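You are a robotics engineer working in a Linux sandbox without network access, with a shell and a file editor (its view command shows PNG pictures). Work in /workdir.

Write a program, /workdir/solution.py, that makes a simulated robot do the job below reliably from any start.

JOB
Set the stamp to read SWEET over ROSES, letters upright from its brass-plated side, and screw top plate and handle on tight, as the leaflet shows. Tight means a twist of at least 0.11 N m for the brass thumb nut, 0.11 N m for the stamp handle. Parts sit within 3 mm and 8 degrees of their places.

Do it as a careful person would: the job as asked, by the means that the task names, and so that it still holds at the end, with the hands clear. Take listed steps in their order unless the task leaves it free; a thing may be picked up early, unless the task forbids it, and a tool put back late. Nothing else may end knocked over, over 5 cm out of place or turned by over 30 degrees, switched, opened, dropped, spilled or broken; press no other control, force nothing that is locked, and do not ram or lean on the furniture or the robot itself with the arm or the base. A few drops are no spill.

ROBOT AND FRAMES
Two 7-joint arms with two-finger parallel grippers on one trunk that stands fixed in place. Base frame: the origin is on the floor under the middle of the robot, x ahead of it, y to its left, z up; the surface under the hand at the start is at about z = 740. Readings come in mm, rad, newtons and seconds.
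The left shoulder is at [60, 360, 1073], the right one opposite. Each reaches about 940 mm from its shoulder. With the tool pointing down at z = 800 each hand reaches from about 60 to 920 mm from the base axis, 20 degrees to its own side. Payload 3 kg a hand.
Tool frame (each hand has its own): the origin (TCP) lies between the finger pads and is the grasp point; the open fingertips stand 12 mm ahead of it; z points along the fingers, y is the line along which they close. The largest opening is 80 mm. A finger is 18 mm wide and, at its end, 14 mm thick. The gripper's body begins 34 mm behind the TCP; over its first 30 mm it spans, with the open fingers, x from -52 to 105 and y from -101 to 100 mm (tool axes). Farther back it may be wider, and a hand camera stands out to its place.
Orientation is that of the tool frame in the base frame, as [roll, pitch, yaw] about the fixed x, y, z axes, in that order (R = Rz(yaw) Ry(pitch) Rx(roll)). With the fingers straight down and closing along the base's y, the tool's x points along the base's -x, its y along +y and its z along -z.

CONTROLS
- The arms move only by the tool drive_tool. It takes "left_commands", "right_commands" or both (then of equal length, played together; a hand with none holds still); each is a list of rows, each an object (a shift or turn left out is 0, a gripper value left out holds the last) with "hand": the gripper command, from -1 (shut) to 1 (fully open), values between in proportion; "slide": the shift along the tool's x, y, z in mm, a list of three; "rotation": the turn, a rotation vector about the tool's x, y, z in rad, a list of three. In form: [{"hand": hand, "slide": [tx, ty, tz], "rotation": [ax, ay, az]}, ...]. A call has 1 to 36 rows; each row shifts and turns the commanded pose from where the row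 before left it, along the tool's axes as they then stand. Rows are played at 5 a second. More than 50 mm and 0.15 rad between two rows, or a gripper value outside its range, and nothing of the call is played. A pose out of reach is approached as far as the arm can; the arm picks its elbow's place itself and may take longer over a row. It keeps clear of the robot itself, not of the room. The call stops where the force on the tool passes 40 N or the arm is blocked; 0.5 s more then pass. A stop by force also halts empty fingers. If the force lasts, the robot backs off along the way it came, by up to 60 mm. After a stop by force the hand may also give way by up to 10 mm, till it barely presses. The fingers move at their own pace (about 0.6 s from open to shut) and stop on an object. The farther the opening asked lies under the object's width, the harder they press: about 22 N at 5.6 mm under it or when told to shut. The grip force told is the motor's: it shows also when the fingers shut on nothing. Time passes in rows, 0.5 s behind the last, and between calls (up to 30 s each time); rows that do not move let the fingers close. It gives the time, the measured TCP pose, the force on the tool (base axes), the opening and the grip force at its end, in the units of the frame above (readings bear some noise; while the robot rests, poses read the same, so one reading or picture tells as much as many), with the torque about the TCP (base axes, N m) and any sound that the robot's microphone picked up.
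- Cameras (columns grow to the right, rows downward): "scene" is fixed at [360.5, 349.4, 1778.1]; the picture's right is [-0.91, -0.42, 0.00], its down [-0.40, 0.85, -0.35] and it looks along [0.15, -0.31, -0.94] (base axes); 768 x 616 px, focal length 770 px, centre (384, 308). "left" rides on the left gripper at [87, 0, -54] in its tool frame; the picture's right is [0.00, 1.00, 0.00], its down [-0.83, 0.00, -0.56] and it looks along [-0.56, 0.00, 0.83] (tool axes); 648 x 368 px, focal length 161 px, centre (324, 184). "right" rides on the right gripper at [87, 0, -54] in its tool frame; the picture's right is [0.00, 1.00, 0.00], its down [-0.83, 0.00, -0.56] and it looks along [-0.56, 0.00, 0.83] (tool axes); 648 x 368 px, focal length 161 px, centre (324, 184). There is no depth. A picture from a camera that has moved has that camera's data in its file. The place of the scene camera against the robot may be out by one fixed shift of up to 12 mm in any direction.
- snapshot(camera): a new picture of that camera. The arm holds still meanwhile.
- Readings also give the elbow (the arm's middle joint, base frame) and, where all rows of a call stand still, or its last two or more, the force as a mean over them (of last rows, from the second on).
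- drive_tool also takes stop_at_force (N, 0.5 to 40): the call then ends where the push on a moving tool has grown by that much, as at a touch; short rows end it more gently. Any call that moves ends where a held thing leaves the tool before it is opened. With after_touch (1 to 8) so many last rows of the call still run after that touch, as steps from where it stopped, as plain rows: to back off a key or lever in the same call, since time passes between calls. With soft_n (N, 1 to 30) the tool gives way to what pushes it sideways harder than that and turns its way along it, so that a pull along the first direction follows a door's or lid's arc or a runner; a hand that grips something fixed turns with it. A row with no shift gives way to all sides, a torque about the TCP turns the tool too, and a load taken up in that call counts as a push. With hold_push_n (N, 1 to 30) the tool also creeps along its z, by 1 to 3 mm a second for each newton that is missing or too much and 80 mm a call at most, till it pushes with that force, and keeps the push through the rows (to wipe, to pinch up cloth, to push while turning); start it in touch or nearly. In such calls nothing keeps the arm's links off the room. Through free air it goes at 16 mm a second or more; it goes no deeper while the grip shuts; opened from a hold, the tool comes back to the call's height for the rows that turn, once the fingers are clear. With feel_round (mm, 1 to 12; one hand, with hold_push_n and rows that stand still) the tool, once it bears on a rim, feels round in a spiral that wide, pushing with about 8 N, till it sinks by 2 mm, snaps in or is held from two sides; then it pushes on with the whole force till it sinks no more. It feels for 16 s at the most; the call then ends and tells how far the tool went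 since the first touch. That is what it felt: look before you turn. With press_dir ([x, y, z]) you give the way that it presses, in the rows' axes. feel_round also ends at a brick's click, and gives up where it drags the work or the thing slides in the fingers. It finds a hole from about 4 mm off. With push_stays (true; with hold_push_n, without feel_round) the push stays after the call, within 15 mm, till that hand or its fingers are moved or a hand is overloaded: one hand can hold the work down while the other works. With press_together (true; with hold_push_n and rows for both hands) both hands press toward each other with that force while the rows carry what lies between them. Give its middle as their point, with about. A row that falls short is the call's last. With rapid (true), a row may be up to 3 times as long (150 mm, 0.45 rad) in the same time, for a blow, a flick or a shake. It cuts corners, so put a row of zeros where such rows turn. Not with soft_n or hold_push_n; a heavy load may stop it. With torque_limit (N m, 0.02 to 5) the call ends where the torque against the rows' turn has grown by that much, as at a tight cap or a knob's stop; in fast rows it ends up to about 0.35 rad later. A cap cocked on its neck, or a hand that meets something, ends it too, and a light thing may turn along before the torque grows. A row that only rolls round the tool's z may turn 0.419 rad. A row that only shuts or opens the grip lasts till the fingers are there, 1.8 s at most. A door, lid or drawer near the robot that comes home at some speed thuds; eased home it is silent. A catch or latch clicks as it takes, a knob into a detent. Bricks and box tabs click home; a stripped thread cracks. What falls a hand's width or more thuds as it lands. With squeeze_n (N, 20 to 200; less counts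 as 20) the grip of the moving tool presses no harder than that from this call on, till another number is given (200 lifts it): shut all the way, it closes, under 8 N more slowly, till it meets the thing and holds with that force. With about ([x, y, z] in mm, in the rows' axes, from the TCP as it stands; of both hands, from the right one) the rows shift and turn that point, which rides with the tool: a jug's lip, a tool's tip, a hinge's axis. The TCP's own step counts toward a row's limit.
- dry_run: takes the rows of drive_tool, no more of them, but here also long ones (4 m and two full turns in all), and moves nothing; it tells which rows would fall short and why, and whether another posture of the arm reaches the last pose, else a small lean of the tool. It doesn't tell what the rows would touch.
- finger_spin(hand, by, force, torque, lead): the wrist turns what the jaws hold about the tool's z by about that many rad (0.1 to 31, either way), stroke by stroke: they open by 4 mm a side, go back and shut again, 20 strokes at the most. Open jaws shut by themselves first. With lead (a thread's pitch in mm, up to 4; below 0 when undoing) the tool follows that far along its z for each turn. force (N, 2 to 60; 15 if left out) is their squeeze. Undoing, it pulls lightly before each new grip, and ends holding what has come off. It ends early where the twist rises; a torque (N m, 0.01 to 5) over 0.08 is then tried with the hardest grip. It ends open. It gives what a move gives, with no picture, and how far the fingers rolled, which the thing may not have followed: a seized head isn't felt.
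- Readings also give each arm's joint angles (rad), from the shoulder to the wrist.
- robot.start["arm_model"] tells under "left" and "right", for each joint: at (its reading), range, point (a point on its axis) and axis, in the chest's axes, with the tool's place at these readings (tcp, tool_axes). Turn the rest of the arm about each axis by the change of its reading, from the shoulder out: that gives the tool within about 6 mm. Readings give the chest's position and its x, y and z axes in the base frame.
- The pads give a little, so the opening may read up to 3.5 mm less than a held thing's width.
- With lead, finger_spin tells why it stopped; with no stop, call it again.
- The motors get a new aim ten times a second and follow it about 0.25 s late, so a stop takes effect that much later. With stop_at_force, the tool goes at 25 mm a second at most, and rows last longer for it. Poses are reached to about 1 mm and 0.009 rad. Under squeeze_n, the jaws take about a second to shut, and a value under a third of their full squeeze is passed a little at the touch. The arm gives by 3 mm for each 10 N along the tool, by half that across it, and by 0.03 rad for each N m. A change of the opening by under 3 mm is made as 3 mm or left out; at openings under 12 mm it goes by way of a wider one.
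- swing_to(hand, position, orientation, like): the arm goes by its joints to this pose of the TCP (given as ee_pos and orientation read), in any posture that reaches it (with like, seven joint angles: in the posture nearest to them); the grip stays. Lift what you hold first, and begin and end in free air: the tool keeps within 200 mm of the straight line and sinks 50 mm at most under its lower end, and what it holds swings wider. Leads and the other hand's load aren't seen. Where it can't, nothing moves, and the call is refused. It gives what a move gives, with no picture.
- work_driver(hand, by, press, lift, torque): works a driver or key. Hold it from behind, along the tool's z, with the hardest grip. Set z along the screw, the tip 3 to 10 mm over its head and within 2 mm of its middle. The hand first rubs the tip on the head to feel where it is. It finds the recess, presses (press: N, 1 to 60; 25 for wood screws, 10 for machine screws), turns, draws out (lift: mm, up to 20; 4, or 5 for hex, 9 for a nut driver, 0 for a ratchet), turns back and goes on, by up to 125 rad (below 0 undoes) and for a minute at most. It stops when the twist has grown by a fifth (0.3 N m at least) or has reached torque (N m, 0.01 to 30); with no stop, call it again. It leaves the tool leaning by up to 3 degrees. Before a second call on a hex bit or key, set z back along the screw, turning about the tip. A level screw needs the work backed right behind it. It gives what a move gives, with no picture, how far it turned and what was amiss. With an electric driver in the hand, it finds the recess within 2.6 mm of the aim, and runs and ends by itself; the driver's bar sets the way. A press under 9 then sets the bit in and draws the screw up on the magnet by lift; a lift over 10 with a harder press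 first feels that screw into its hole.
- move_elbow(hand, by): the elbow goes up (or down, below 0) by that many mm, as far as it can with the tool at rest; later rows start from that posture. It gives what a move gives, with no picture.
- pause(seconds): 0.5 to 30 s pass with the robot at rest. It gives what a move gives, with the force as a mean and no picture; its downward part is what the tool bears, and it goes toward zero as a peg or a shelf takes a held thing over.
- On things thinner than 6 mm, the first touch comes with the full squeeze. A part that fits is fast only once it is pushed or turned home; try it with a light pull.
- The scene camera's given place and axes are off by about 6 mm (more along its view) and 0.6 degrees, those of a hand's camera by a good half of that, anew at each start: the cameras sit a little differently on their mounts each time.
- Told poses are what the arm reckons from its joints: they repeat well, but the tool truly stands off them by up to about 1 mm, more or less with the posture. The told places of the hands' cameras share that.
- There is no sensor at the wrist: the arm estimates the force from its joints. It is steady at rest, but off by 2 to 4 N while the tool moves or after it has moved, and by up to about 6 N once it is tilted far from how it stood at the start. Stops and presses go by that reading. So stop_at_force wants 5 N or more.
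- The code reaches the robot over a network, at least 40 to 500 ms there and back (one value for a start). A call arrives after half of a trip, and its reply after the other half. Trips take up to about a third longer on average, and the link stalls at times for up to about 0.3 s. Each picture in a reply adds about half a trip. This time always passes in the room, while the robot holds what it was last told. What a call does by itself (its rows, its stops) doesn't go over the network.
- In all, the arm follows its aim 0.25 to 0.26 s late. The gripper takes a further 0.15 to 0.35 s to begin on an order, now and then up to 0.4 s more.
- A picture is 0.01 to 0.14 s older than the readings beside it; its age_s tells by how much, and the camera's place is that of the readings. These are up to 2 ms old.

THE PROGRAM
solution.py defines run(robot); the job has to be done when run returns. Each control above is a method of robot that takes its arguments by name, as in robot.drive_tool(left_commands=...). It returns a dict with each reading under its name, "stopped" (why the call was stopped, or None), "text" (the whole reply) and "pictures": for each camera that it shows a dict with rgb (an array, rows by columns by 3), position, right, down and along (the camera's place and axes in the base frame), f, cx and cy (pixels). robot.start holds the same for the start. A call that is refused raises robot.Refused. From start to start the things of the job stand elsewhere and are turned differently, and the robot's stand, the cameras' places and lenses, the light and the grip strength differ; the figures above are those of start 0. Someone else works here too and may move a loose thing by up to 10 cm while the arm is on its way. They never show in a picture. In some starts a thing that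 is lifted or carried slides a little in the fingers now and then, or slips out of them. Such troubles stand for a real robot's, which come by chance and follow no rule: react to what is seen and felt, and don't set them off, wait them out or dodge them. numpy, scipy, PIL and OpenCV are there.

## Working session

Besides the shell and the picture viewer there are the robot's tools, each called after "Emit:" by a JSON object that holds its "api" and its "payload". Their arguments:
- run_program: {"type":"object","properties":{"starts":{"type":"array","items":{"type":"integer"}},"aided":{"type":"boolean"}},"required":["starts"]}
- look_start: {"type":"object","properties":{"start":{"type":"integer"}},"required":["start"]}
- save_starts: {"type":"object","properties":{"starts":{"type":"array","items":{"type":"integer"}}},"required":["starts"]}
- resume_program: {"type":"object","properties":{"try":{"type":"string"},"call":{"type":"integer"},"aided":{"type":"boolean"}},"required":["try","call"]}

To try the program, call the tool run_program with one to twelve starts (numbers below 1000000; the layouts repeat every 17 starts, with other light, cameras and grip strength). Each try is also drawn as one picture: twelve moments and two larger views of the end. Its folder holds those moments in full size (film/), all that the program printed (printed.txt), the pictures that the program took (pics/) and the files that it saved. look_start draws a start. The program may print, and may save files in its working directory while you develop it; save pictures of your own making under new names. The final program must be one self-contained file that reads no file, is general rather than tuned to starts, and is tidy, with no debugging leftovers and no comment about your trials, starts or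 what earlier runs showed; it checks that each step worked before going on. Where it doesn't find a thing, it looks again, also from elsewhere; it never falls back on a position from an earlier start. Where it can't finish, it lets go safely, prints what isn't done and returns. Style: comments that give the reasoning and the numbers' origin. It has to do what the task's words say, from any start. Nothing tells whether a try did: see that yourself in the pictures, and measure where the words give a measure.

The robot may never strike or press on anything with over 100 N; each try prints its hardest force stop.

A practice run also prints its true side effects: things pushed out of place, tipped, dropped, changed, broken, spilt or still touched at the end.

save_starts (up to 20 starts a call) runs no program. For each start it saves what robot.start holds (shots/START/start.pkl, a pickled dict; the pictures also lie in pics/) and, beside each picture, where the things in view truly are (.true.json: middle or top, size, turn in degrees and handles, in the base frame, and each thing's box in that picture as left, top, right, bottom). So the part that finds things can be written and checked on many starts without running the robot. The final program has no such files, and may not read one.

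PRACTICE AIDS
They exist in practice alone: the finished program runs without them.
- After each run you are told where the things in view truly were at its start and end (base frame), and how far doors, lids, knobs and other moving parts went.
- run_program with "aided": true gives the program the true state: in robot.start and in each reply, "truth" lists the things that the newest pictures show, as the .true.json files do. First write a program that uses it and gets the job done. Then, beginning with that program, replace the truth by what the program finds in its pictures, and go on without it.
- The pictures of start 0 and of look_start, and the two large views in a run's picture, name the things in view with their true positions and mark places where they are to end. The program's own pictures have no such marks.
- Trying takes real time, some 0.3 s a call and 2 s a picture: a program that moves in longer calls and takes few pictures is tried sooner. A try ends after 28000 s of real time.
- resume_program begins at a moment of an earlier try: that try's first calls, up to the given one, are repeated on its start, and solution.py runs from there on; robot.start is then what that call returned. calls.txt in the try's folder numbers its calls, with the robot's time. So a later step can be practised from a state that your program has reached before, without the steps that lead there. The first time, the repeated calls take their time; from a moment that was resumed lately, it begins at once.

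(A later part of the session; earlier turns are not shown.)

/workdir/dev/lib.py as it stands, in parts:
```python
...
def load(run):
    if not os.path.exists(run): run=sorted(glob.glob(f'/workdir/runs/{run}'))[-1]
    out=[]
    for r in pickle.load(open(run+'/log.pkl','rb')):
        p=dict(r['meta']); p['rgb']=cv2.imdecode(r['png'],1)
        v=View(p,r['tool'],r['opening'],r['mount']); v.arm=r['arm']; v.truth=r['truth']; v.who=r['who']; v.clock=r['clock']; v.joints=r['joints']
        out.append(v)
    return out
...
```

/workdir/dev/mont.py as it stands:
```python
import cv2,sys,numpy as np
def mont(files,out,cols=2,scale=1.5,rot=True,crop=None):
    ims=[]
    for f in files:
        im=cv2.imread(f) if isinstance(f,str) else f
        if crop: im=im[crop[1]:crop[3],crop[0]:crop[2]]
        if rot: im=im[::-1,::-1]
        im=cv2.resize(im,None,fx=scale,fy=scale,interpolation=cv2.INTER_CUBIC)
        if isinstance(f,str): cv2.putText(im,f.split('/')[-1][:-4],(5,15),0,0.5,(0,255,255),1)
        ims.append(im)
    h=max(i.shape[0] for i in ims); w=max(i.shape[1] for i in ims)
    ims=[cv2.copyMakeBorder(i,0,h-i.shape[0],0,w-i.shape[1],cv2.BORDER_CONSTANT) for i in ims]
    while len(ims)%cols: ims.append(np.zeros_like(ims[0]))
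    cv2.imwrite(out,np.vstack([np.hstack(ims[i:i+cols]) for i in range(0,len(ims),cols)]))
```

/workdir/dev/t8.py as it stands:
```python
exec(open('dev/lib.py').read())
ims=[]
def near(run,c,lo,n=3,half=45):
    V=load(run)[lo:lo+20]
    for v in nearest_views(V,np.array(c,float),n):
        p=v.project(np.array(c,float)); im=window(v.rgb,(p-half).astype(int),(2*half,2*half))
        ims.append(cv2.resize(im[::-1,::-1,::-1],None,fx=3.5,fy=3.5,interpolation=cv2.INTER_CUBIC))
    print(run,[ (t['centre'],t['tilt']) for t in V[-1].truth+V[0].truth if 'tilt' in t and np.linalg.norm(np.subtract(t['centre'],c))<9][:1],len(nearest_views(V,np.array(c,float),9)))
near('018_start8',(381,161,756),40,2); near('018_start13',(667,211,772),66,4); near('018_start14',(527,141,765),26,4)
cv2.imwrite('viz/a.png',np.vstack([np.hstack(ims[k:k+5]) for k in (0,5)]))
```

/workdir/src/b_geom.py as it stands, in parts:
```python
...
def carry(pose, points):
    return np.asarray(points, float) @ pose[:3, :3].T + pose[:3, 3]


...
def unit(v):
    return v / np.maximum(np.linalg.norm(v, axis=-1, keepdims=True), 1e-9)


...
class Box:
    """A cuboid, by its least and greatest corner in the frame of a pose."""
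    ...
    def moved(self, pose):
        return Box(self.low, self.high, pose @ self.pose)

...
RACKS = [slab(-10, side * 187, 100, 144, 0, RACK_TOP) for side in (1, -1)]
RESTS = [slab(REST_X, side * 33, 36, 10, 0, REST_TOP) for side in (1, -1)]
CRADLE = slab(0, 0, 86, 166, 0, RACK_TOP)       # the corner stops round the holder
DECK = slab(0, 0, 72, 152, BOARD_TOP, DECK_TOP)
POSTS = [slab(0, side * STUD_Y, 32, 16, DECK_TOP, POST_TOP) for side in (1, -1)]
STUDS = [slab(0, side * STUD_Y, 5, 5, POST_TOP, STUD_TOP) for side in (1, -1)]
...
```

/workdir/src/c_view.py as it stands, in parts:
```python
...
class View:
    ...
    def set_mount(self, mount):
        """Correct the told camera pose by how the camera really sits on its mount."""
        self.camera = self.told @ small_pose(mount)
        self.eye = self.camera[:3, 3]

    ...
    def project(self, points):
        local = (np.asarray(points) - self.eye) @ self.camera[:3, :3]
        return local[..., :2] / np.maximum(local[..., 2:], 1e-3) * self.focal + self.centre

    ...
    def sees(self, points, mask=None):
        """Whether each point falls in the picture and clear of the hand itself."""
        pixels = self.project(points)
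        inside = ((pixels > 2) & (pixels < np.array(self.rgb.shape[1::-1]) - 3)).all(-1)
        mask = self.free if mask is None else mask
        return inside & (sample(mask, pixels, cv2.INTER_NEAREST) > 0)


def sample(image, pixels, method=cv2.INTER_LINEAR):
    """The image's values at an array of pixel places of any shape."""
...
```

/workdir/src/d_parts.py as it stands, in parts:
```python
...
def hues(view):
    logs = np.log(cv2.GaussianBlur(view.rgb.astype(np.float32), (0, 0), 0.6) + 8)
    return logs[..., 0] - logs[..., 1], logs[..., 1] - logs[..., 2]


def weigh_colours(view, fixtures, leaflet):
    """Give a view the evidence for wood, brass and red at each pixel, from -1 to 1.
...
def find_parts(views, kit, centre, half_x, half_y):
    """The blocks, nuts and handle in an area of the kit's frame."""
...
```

View /workdir/viz/a.png

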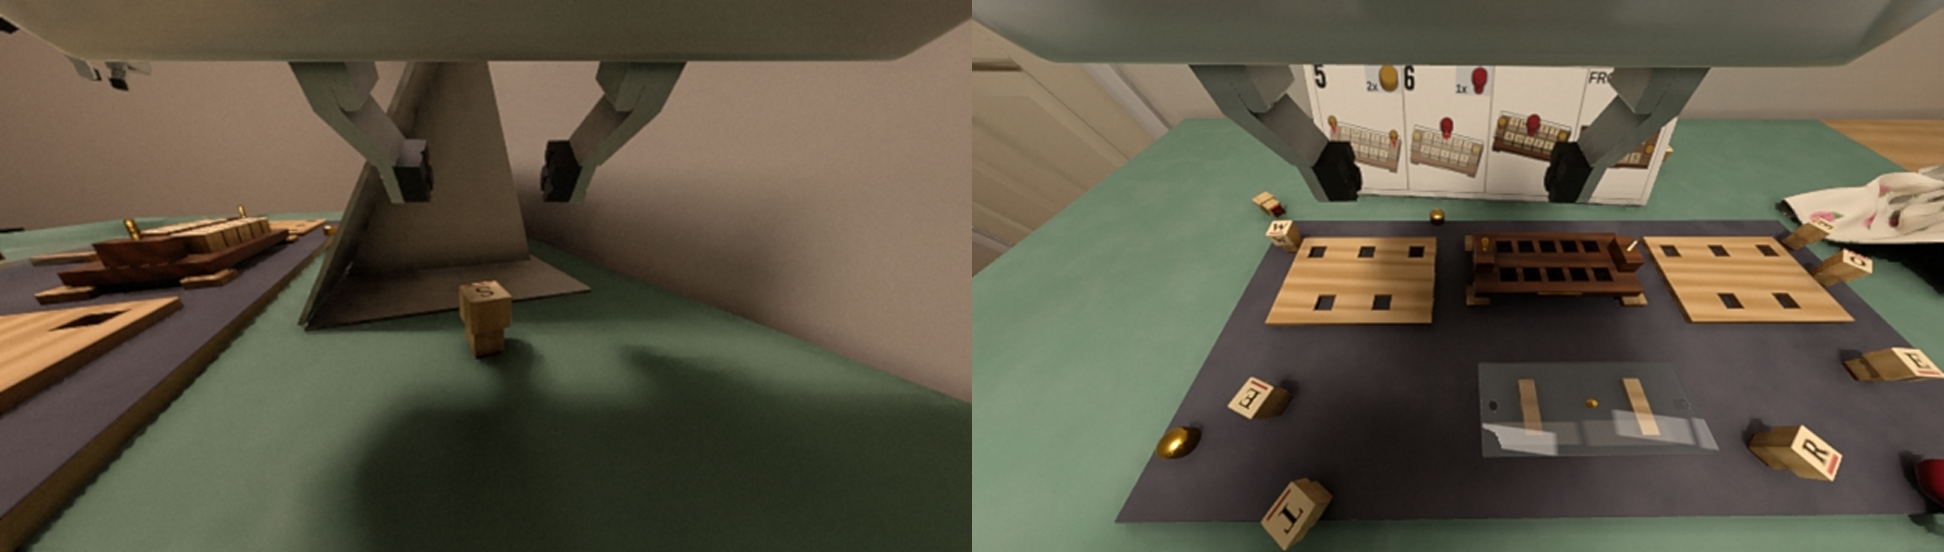

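```bash
cd /workdir && export OMP_NUM_THREADS=1 OPENBLAS_NUM_THREADS=1; sed -i "s/near('018_start13',(667,211,772),66,4)/near('018_start13',(667,211,772),66,5)/" dev/t8.py; python3 dev/t8.py >/dev/null
```

```text
(no output)
```

View /workdir/viz/a.png

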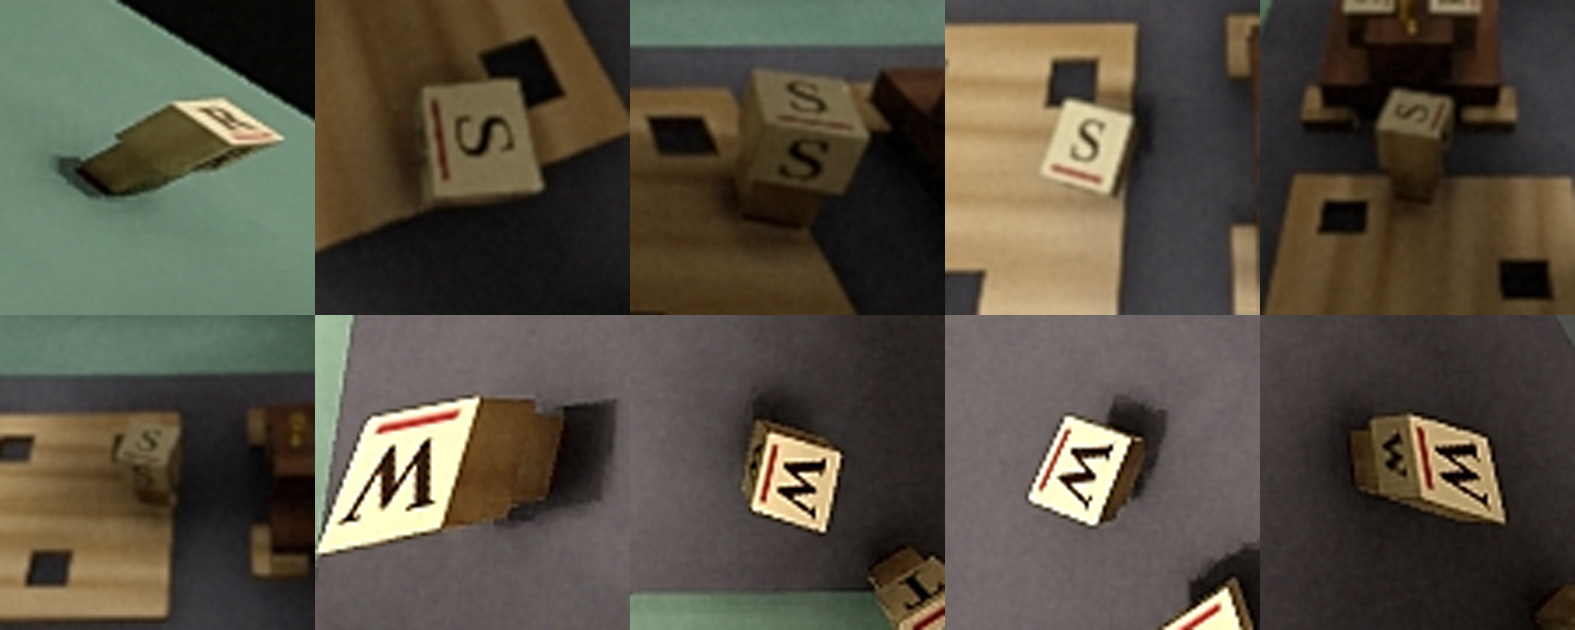

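```bash
cd /workdir && export OMP_NUM_THREADS=1 OPENBLAS_NUM_THREADS=1; cat >> dev/lib.py <<'E'
def tour_of(run,lo):
    V=load(run); out=[]
    hi=lo
    while hi<len(V) and 'tour' in V[hi].who and (hi==lo or not(V[hi].arm=='left' and V[hi-1].arm=='right')): hi+=1
    J=pickle.load(open(glob.glob(f'/workdir/runs/{run}')[0]+'/jobs.pkl','rb')); L=pickle.load(open(glob.glob(f'/workdir/runs/{run}')[0]+'/log.pkl','rb'))
    ks=[k for k in J if k>=L[hi-1]['call']]; j=J[min(ks) if ks else max(J)]
    for a,m in zip(('left','right'),j['mounts']):
        W=[v for v in V[lo:hi] if v.arm==a]
        for v in W: v.set_mount(m)
        out.append(W)
    j['leaflet']=[Box(*b) for b in j['leaflet']]
    T=[]
    for v in V[lo:hi]:
        for t in v.truth or []:
            if 'tilt' in t and not any(t['name']==o['name'] and np.linalg.norm(np.subtract(t['centre'],o['centre']))<4 for o in T): T.append(t)
    return out,j,T
E
cat > dev/t8.py <<'E'
exec(open('dev/lib.py').read())
(Lv,Rv),j,T=tour_of('018_start14',26); kit=j['kit']
fx=[b.moved(kit) for b in RACKS+RESTS+[CRADLE,DECK]+POSTS+STUDS]
for v in Lv: weigh_colours(v,fx,j['leaflet'])
_i=identify
def identify(views,kit,spot):
    p=_i(views,kit,spot); print(spot,p and (p.kind.name,p.letter,p.middle,round(p.score,2))); return p
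_r=read_block
def read_block(*a):
    b=_r(*a); print('   read',b.letter,b.middle,round(b.score,2)); return b
find_parts(Lv,kit,(-50,215),300,215)
# hue statistics
for run in ('018_start13','018_start14','018_start9','018_start10','018_start11','018_start16','016_start3'):
    (Lv,Rv),j,T=tour_of(run,2); kit=j['kit']; S={k:[] for k in('rack','deck','top','side')}
    for v in Lv+Rv:
        r,y=hues(v); lum=np.log(v.rgb.astype(np.float32).mean(2)+8); im=np.dstack([r,y,lum])
        def take(k,P):
            P=P[v.sees(P)&(np.linalg.norm(P-v.eye,axis=1)<300)]
            if len(P): S[k].append(sample(im,v.project(P)))
        take('rack',carry(kit,[(x,s*187+yy,16) for x in(-15,-5,38) for yy in range(-60,61,10) for s in(1,-1)]))
        take('deck',carry(kit,[(x,yy,27) for x in(-30,0,30) for yy in range(-40,41,10)]))
        for n,p,l in j['loose']:
            if l:
                take('top',carry(p,[(7.5,3,32),(-7.5,3,32),(3,7.8,32),(-3,7.8,32)]))
                for o in((1,0),(-1,0),(0,1)):
                    if (p[:3,:2]@o)@unit(v.eye-p[:3,3])>0.4: take('side',carry(p,[(9.5*o[0],9.5*o[1],24),(7.5*o[0],7.5*o[1],7)]))
    print(run,*[f'{k} r{np.percentile(np.vstack(s)[:,0],(5,50,95))} y{np.percentile(np.vstack(s)[:,1],(5,50,95))}' for k,s in S.items()],sep='\n    ' if run in('018_start13','018_start14') else ' ')
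E
python3 dev/t8.py
```

```text
[727.65 220.75 757.  ] ('thumb nut', None, array([726.94, 219.67, 756.  ]), np.float32(0.75))
[748.66 304.75 748.  ] ('thumb nut', None, array([748.47, 305.28, 747.  ]), np.float32(0.82))
   read E [581.84 276.77 765.  ] 0.78
[583.66 277.77 757.  ] ('block', 'E', array([581.84, 276.77, 765.  ]), 0.78)
[529.64 139.77 757.  ] None
   read S [491.08 105.78 756.  ] 0.37
   read T [492.15 105.9  765.  ] 0.83
[493.64 103.78 757.  ] ('block', 'T', array([492.15, 105.9 , 765.  ]), 0.83)
[637.66 277.76 757.  ] None
[685.64  46.76 757.  ] None
[706.63  16.75 757.  ] None
[706.65 214.75 764.  ] None
[673.63   4.76 757.  ] None
018_start13
    rack r[0.17 0.23 0.3 ] y[0.29 0.41 0.58]
    deck r[0.32 0.42 0.48] y[0.29 0.46 0.58]
    top r[0.06 0.11 0.14] y[0.2  0.25 0.34]
    side r[0.15 0.26 0.41] y[0.45 0.58 0.7 ]
018_start14
    rack r[0.18 0.26 0.34] y[0.34 0.49 0.64]
    deck r[0.33 0.44 0.52] y[0.34 0.48 0.63]
    top r[0.   0.09 0.17] y[0.18 0.26 0.4 ]
    side r[0.16 0.32 0.42] y[0.45 0.6  0.71]
018_start9 rack r[0.15 0.22 0.29] y[0.28 0.38 0.52] deck r[0.28 0.39 0.47] y[0.27 0.4  0.5 ] top r[0.01 0.06 0.13] y[0.16 0.2  0.29] side r[0.15 0.26 0.38] y[0.38 0.51 0.71]
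018_start10 rack r[0.19 0.25 0.33] y[0.36 0.5  0.67] deck r[0.32 0.44 0.52] y[0.36 0.52 0.65] top r[0.07 0.11 0.17] y[0.23 0.28 0.44] side r[0.18 0.3  0.49] y[0.42 0.63 0.79]
018_start11 rack r[0.22 0.29 0.37] y[0.39 0.54 0.69] deck r[0.36 0.48 0.55] y[0.41 0.55 0.67] top r[0.09 0.12 0.19] y[0.25 0.3  0.44] side r[0.24 0.36 0.45] y[0.51 0.63 0.73]
018_start16 rack r[0.18 0.27 0.36] y[0.36 0.49 0.63] deck r[0.37 0.46 0.54] y[0.35 0.52 0.62] top r[0.05 0.12 0.2 ] y[0.24 0.3  0.39] side r[0.14 0.32 0.46] y[0.44 0.59 0.7 ]
016_start3 rack r[0.26 0.32 0.4 ] y[0.37 0.49 0.63] deck r[0.43 0.52 0.58] y[0.36 0.51 0.61] top r[0.12 0.19 0.25] y[0.25 0.3  0.41] side r[0.26 0.4  0.52] y[0.51 0.64 0.76]
```

```bash
cd /workdir && wc -l src/*.py dev/*.py && cat src/a_head.py src/b_geom.py src/c_view.py
```

```text
    44 src/a_head.py
   145 src/b_geom.py
   222 src/c_view.py
   479 src/d_parts.py
   168 src/e_arm.py
   229 src/f_plan.py
   422 src/g_job.py
    39 dev/base0.py
    53 dev/base1.py
    26 dev/e1.py
    21 dev/e2.py
    28 dev/e3.py
    36 dev/e4.py
    42 dev/e5.py
    10 dev/e6.py
    72 dev/fit0.py
    44 dev/geo.py
    87 dev/hooks.py
    17 dev/lay.py
    81 dev/lib.py
    31 dev/m1.py
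    20 dev/m2.py
    14 dev/mont.py
     9 dev/p1.py
    20 dev/res.py
     5 dev/sub.py
    13 dev/t1.py
    26 dev/t2.py
    49 dev/t3.py
     9 dev/t4.py
    20 dev/t5.py
    43 dev/t6.py
    13 dev/t7.py
    27 dev/t8.py
     4 dev/v.py
    25 dev/x_dry.py
    60 dev/x_survey.py
  2653 total
"""Set the title stamp to SWEET over ROSES and screw its plate and handle on.

Plan
  1. Find the project board and calibrate both hand cameras on its racks.
  2. Survey the table for the loose parts.
  3. Follow the leaflet: far row, near row, top plate, thumb nuts, handle.

Each part is looked at again right before it is gripped, measured in the fingers and
checked in its place. A part that lies on its side is first stood up, and one that
cannot go to its place in one grip is first set down nearer. After any mishap the part
is searched for anew and the step is repeated.

Units are mm, rad, N and N m. A pose is a 4 x 4 matrix.
"""
from dataclasses import dataclass
from functools import lru_cache
from itertools import product

import cv2
import numpy as np
from scipy import ndimage, optimize
from scipy.spatial.transform import Rotation

# --------------------------------------------------------------------------------------
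# Dimensions, measured in calibrated hand-camera pictures. The kit's frame lies on the
# table under the holder's middle; x points away from the brass plate, y to the left.
# --------------------------------------------------------------------------------------
TABLE_Z = 740.0                     # from the task; each arm makes it exact by a touch
BOARD_TOP, RACK_TOP, REST_TOP = 9.0, 16.0, 17.0
DECK_TOP = 27.0                     # the holder's face with the pockets
POST_TOP = 43.0                     # its two posts, level with the seated letters
STUD_TOP, STUD_Y, STUD_RADIUS = 56.0, 67.0, 2.5
POCKET, POCKET_PITCH, ROW_X = 16.0, 22.0, 17.0
RACK_HOLE = 16.5
RACK_HOLES = [(x, side * 187.0 + y) for side in (1, -1)
              for x, y in ((20, -52), (20, 0), (20, 52), (-40, -26), (-40, 26))]
REST_X = -125.0                     # middle of the two rests that carry the plate

HEAD, STEM, RUBBER = 19.0, 15.0, 13.0           # widths of a letter block's three steps
BLOCK_HEIGHT, HEAD_FOOT, STEM_FOOT = 32.0, 16.0, 3.0
PLATE_WIDTH, PLATE_LENGTH, PLATE_THICK, PLATE_STUD = 58.0, 152.0, 6.0, 8.0

WORDS = ("SWEET", "ROSES")          # far row, near row


class Mishap(Exception):
    """A step went wrong in a way that a fresh attempt may mend."""


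# --------------------------------------------------------------------------------------
# Geometry
# --------------------------------------------------------------------------------------
def rot(axis, angle):
    return Rotation.from_euler(axis, angle).as_matrix()


def make_pose(origin=(0, 0, 0), axes=np.eye(3)):
    pose = np.eye(4)
    pose[:3, :3], pose[:3, 3] = axes, origin
    return pose


def flat_pose(x, y, z, yaw):
    return make_pose((x, y, z), rot("z", yaw))


def small_pose(six):
    """The pose of a shift (first three numbers) and a rotation vector (last three)."""
    return make_pose(six[:3], Rotation.from_rotvec(six[3:]).as_matrix())


def carry(pose, points):
    return np.asarray(points, float) @ pose[:3, :3].T + pose[:3, 3]


def yaw_of(pose):
    return float(np.arctan2(pose[1, 0], pose[0, 0]))


def wrap(angle):
    return (angle + np.pi) % (2 * np.pi) - np.pi


def unit(v):
    return v / np.maximum(np.linalg.norm(v, axis=-1, keepdims=True), 1e-9)


inv = np.linalg.inv
UP = np.array([0.0, 0.0, 1.0])


@dataclass
class Box:
    """A cuboid, by its least and greatest corner in the frame of a pose."""
    low: tuple
    high: tuple
    pose: np.ndarray = None

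    def __post_init__(self):
        self.low, self.high = np.array(self.low, float), np.array(self.high, float)
        self.pose = np.eye(4) if self.pose is None else self.pose

    def moved(self, pose):
        return Box(self.low, self.high, pose @ self.pose)

    def corners(self):
        return carry(self.pose, list(product(*zip(self.low, self.high))))

    def distance(self, points):
        """Distance of each point from the surface, below zero inside."""
        local = carry(inv(self.pose), points)
        out = np.maximum(self.low - local, local - self.high)
        return np.linalg.norm(np.maximum(out, 0), axis=-1) + np.minimum(out.max(-1), 0)

    def crossing(self, starts, ends, grow=0.0):
        """The share of each line's length at which it enters; infinite if it misses."""
        back = inv(self.pose)
        start = carry(back, starts)
        way = carry(back, ends) - start
        way[np.abs(way) < 1e-9] = 1e-9
        a, b = (self.low - grow - start) / way, (self.high + grow - start) / way
        enter, leave = np.minimum(a, b).max(-1), np.maximum(a, b).min(-1)
        return np.where((enter < leave) & (leave > 0), enter, np.inf)

    def surface(self, spacing):
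        """Points all over its faces."""
        ticks = [np.linspace(a, b, int(np.ceil((b - a) / spacing)) + 1)
                 for a, b in zip(self.low, self.high)]
        grid = np.stack(np.meshgrid(*ticks), -1).reshape(-1, 3)
        return carry(self.pose, grid[((grid == self.low) | (grid == self.high)).any(1)])


def slab(x, y, size_x, size_y, bottom, top):
    return Box((x - size_x / 2, y - size_y / 2, bottom), (x + size_x / 2, y + size_y / 2, top))


BOARD = slab(-55, 0, 260, 600, 0, BOARD_TOP)
RACKS = [slab(-10, side * 187, 100, 144, 0, RACK_TOP) for side in (1, -1)]
RESTS = [slab(REST_X, side * 33, 36, 10, 0, REST_TOP) for side in (1, -1)]
CRADLE = slab(0, 0, 86, 166, 0, RACK_TOP)       # the corner stops round the holder
DECK = slab(0, 0, 72, 152, BOARD_TOP, DECK_TOP)
POSTS = [slab(0, side * STUD_Y, 32, 16, DECK_TOP, POST_TOP) for side in (1, -1)]
STUDS = [slab(0, side * STUD_Y, 5, 5, POST_TOP, STUD_TOP) for side in (1, -1)]
POCKETS = [(x, (2 - k) * POCKET_PITCH) for x in (ROW_X, -ROW_X) for k in range(5)]
BLOCK = [slab(0, 0, HEAD, HEAD, HEAD_FOOT, BLOCK_HEIGHT),
         slab(0, 0, STEM, STEM, STEM_FOOT, HEAD_FOOT),
         slab(0, 0, RUBBER, RUBBER, 0, STEM_FOOT)]


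def hand_boxes(opening):
    """The gripper in its tool frame: the task's figures, refined from pictures of it."""
    boxes = [Box((-21, -102, -70), (21, 102, -34)),             # body
             Box((-32, -102, -125), (32, 102, -70)),
             Box((-52, -18, -90), (-28, 18, -40)),              # the box on its back
             Box((-18, -15, -24), (18, 15, 0), make_pose((83, 0, -52), rot("y", -0.6))),
             Box((20, -8, -104), (90, 8, -72)),                 # camera, above, and its stalk
             Box((-60, -60, -280), (60, 60, -125))]             # wrist
    for side in (1, -1):
        for inner, outer, half, low, high in ((0, 14, 9, -8, 12), (3, 21, 10, -21, -8),
                                              (6, 28, 11, -34, -21)):
            a, b = sorted((side * (opening / 2 + inner), side * (opening / 2 + outer)))
            boxes.append(Box((-half, a, low), (half, b, high)))
    return boxes


CAMERA = np.array([87.0, 0.0, -54.0])       # in the tool's frame
DOWN = np.diag([-1.0, 1.0, -1.0])


def tool_pose(position, yaw=0.0, lean=0.0):
    """Fingers down, closing along a level line. At yaw 0 the camera is on the robot's
    side. A lean above 0 turns the tool about the closing line and lifts the camera."""
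    return make_pose(position, rot("z", yaw) @ DOWN @ rot("y", lean))


def tool_angles(tool):
    """Yaw and lean of a tool pose."""
    yaw = np.arctan2(-tool[0, 1], tool[1, 1])
    along = DOWN @ rot("z", -yaw) @ tool[:3, 2]
    return float(yaw), float(np.arctan2(along[0], along[2]))


def shifted(pose, shift):
    return make_pose(pose[:3, 3] + shift, pose[:3, :3])


def at_height(pose, z):
    return shifted(pose, UP * (z - pose[2, 3]))


# --------------------------------------------------------------------------------------
# Pictures and model fitting
# --------------------------------------------------------------------------------------
class View:
    """A hand camera's picture, with the tool's pose and opening when it was taken."""

    def __init__(self, picture, tool, opening, mount):
        self.rgb = picture["rgb"]
        u, _, vt = np.linalg.svd(np.array([picture[k] for k in ("right", "down", "along")]).T)
        self.told = make_pose(picture["position"], u @ vt)
        self.focal = picture["f"]
        self.centre = np.array([picture["cx"], picture["cy"]]) - 0.5    # of pixel indices
        self.tool, self.opening = tool, opening
        self.lifted = 0.0       # how much higher than told the hand has turned out to be
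        self.set_mount(mount)
        self.free = self.outside([box.moved(tool) for box in hand_boxes(opening)], 3)

    def set_mount(self, mount):
        """Correct the told camera pose by how the camera really sits on its mount."""
        self.camera = self.told @ small_pose(mount)
        self.eye = self.camera[:3, 3]

    def lift(self, height):
        """Correct the height at which the picture was taken."""
        self.camera, self.tool = shifted(self.camera, height * UP), shifted(self.tool, height * UP)
        self.eye, self.lifted = self.camera[:3, 3], self.lifted + height

    def depth(self, points):
        return (np.asarray(points) - self.eye) @ self.camera[:3, 2]

    def project(self, points):
        local = (np.asarray(points) - self.eye) @ self.camera[:3, :3]
        return local[..., :2] / np.maximum(local[..., 2:], 1e-3) * self.focal + self.centre

    def on_level(self, pixels, z):
        """Where the pixels' lines of sight meet the level plane at height z."""
        flat = (np.asarray(pixels, float) - self.centre) / self.focal
        way = np.concatenate([flat, np.ones_like(flat[..., :1])], -1) @ self.camera[:3, :3].T
        return self.eye + way * (z - self.eye[2]) / way[..., 2:]

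    def outside(self, boxes, margin):
        """A mask of the pixels that lie at least margin pixels off all these boxes."""
        covered = np.zeros(self.rgb.shape[:2], np.uint8)
        for box in boxes:
            points = box.corners()
            if self.depth(points).min() < 15:           # cut off what is behind the lens
                points = box.surface(12)
                points = points[self.depth(points) >= 15]
            if len(points):
                hull = cv2.convexHull(np.round(self.project(points)).astype(np.int32))
                cv2.fillConvexPoly(covered, hull, 1)
        return 1 - cv2.dilate(covered, np.ones((2 * margin + 1,) * 2, np.uint8))

    def sees(self, points, mask=None):
        """Whether each point falls in the picture and clear of the hand itself."""
        pixels = self.project(points)
        inside = ((pixels > 2) & (pixels < np.array(self.rgb.shape[1::-1]) - 3)).all(-1)
        mask = self.free if mask is None else mask
        return inside & (sample(mask, pixels, cv2.INTER_NEAREST) > 0)


def sample(image, pixels, method=cv2.INTER_LINEAR):
    """The image's values at an array of pixel places of any shape."""
    flat = np.clip(pixels.reshape(-1, 2), -9999, 9999).astype(np.float32)
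    count, width = len(flat), 1024                      # remap wants a bounded 2-D map
    grid = np.zeros(((count // width + 1) * width, 2), np.float32)
    grid[:count] = flat
    values = cv2.remap(image, grid.reshape(-1, width, 2), None, method,
                       borderMode=cv2.BORDER_REPLICATE)
    return values.reshape((-1,) + image.shape[2:])[:count].reshape(pixels.shape[:-1] + image.shape[2:])


def level_grid(centre, half_x, half_y, step):
    """Points on the level plane through centre; rows run along x, columns along y."""
    xs, ys = (np.arange(-int(half / step), int(half / step) + 1) * step for half in (half_x, half_y))
    return np.stack(np.meshgrid(xs, ys, [0.0], indexing="ij"), -1)[:, :, 0] + centre


def rim(x, y, z, size_x, size_y, bright_inside, spacing=3.0):
    """Edge samples round a level rectangle, as rows of point, tangent, way to the dark."""
    rows = []
    for axis, side in product((0, 1), (1, -1)):
        out, along = np.eye(3)[axis] * side, np.eye(3)[1 - axis]
        reach, length = (size_x, size_y)[axis] / 2, (size_y, size_x)[axis] - 3.0
        for t in np.linspace(-length / 2, length / 2, int(length / spacing) + 1):
            rows.append([(x, y, z) + out * reach + along * t, along, out if bright_inside else -out])
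    return np.array(rows)


def edge_frames(view, pose, edges):
    """Pixels of posed edge samples, and unit normals in the picture toward the dark side."""
    points = carry(pose, edges[:, 0])
    pixels = view.project(points)
    along, dark = (view.project(points + 0.1 * edges[:, k] @ pose[:3, :3].T) - pixels for k in (1, 2))
    normal = unit(along)[:, ::-1] * (1, -1)
    return pixels, normal * np.where((normal * dark).sum(1) < 0, -1, 1)[:, None]


def edge_slopes(image, pixels, normals, reach):
    """How steeply the image falls along each normal, in quarter pixels out to +-reach."""
    steps = np.arange(-reach - 1, reach + 1.1, 0.25)
    lines = pixels[:, None] + normals[:, None] * steps[:, None]
    beside = normals[:, None, ::-1] * (0.7, -0.7)
    profile = sum(sample(image, lines + k * beside) for k in (-1, 0, 1)) / 3
    slope = -4 * ndimage.gaussian_filter1d(profile, 2.0, axis=1, order=1)
    return steps[4:-4], slope[:, 4:-4]


def find_edges(image, pixels, normals, reach, least):
    """The steepest fall near each pixel: its place, and whether there is a clear one."""
    steps, slope = edge_slopes(image, pixels, normals, reach)
    if slope.ndim == 3:                                 # colours: a change either way counts
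        slope = np.linalg.norm(slope, axis=2)
    best = (slope * (1 - 0.3 * (steps / reach) ** 2)).argmax(1)
    inner, rows = np.clip(best, 1, len(steps) - 2), np.arange(len(pixels))
    before, peak, after = (slope[rows, inner + k] for k in (-1, 0, 1))
    between = np.clip(0.5 * (before - after) / np.minimum(before - 2 * peak + after, -1e-6), -2, 2)
    return pixels + normals * (steps[inner] + between / 4)[:, None], (best == inner) & (peak > least)


def fit_edges(place, spread, sights, reaches=(4, 2.5, 1.5)):
    """Fit parameters so that a model's edges fall on those in the pictures.

    place(x) gives the model's pose for the parameters x, which start at zero and have
    the prior deviations spread. sights(pose) lists, for each picture, the view, the
    image to search, the least slope that counts and the edge samples that it shows.
    Returns the parameters and the share of the samples that agree with them.
    """
    spread = np.array(spread, float)
    x, share = np.zeros(len(spread)), 0.0
    for reach in reaches:
        found, total = [], 0
        for view, image, least, edges in sights(place(x)):
            if len(edges):
                pixels, normals = edge_frames(view, place(x), edges)
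                spots, clear = find_edges(image, pixels, normals, reach, least)
                found.append((view, edges[clear, 0], spots[clear], normals[clear]))
                total += len(edges)
        if sum(len(points) for _, points, _, _ in found) < 8:
            return x, 0.0

        def misfit(x):
            pose = place(x)
            return np.concatenate([((view.project(carry(pose, points)) - spots) * normals).sum(1)
                                   for view, points, spots, normals in found])

        for _ in range(4):
            error = misfit(x)
            slopes = np.array([(misfit(x + step) - error) / step.sum()
                               for step in np.diag(spread * 1e-3)]).T
            # Cauchy weights. Neighbouring samples err together, so each counts as one of 1 px.
            weighted = slopes.T / (1 + (error / (0.25 * reach)) ** 2)
            x = x - np.linalg.solve(weighted @ slopes + np.diag(spread ** -2.0),
                                    weighted @ error + x / spread ** 2)
        share = float((np.abs(misfit(x)) < 0.8).sum() / total)
    return x, share


RACK_EDGES = np.vstack([rim(-10, side * 187, RACK_TOP, 100, 144, True, 5) for side in (1, -1)]
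                       + [rim(x, y, RACK_TOP, RACK_HOLE, RACK_HOLE, False) for x, y in RACK_HOLES])


def red_of(view):
    return view.rgb[..., 0].astype(np.float32)


def rack_sights(views, kit):
    """The racks' edges, pale on the dark board, where the pictures show them large enough."""
    points = carry(kit, RACK_EDGES[:, 0])
    for view in views:
        shown = view.sees(points) & (np.linalg.norm(points - view.eye, axis=1) < 480)
        yield view, red_of(view), 5.0, RACK_EDGES[shown]


def find_kit(views):
    """The kit's frame, by its two pale racks on the dark board; None if it isn't seen."""
    step = 5.0
    grid = level_grid((620, 0, TABLE_Z + RACK_TOP), 620, 760, step)
    total, weights = np.zeros((2,) + grid.shape[:2], np.float32)
    for view in views:
        colour = sample(view.rgb, view.project(grid)).astype(np.float32)
        weight = view.sees(grid) / np.linalg.norm(grid - view.eye, axis=-1) ** 4
        total += weight * np.clip(colour[..., 0] - colour[..., 2], 0, 110)
        weights += weight
    warmth = total / np.maximum(weights, 1e-20)
    patch, matches = level_grid((0, 0, 5), 350, 350, step), []
    for yaw in np.radians(np.arange(-180, 180, 3)):
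        local = patch @ rot("z", yaw)
        board = BOARD.distance(local) < 0
        racks = np.any([rack.distance(local) < 0 for rack in RACKS], 0)
        pattern = np.where(board, racks + 0.5 * (DECK.distance(local + 10 * UP) < 0), 0)
        pattern = np.where(board, pattern - pattern[board].mean(), 0).astype(np.float32)
        sums = [cv2.filter2D(image, -1, kernel.astype(np.float32), borderType=cv2.BORDER_CONSTANT)
                for image, kernel in ((warmth, pattern), (warmth, board), (warmth ** 2, board))]
        variance = np.maximum(sums[2] - sums[1] ** 2 / board.sum(), 25.0 * board.sum())
        score = sums[0] / np.sqrt(variance * (pattern ** 2).sum())
        x, y, _ = grid[np.unravel_index(score.argmax(), score.shape)]
        matches.append((score.max(), yaw, flat_pose(x, y, TABLE_Z, yaw)))
    # The outline is nearly the same after half a turn; the racks' holes decide.
    _, best_yaw, _ = max(matches, key=lambda m: m[0])
    fits = []
    for turn in (0, np.pi):
        guess = max((m for m in matches if abs(wrap(m[1] - best_yaw - turn)) < 0.2), key=lambda m: m[0])[2]
        x, share = fit_edges(lambda x: guess @ flat_pose(*x), (15, 15, 4, 0.05),
                             lambda kit: rack_sights(views, kit), (6, 5, 4, 3, 2))
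        fits.append((share, guess @ flat_pose(*x)))
    share, kit = max(fits, key=lambda fit: fit[0])
    return kit if share > 0.3 else None


def calibrate(views, kit):
    """Fit one camera's mount and the kit's frame to views of the racks from many sides."""
    def place(x):
        for view in views:
            view.set_mount(x[3:])
        return kit @ flat_pose(x[0], x[1], 0, x[2])

    # The mount's deviations are the task's, about 3 mm and 0.3 degrees, with some to spare.
    x, share = fit_edges(place, (8, 8, 0.03, 4, 4, 6, 0.007, 0.007, 0.007),
                         lambda pose: rack_sights(views, pose), (8, 6, 4, 3, 2, 1.5))
    return x[3:], place(x), share
```

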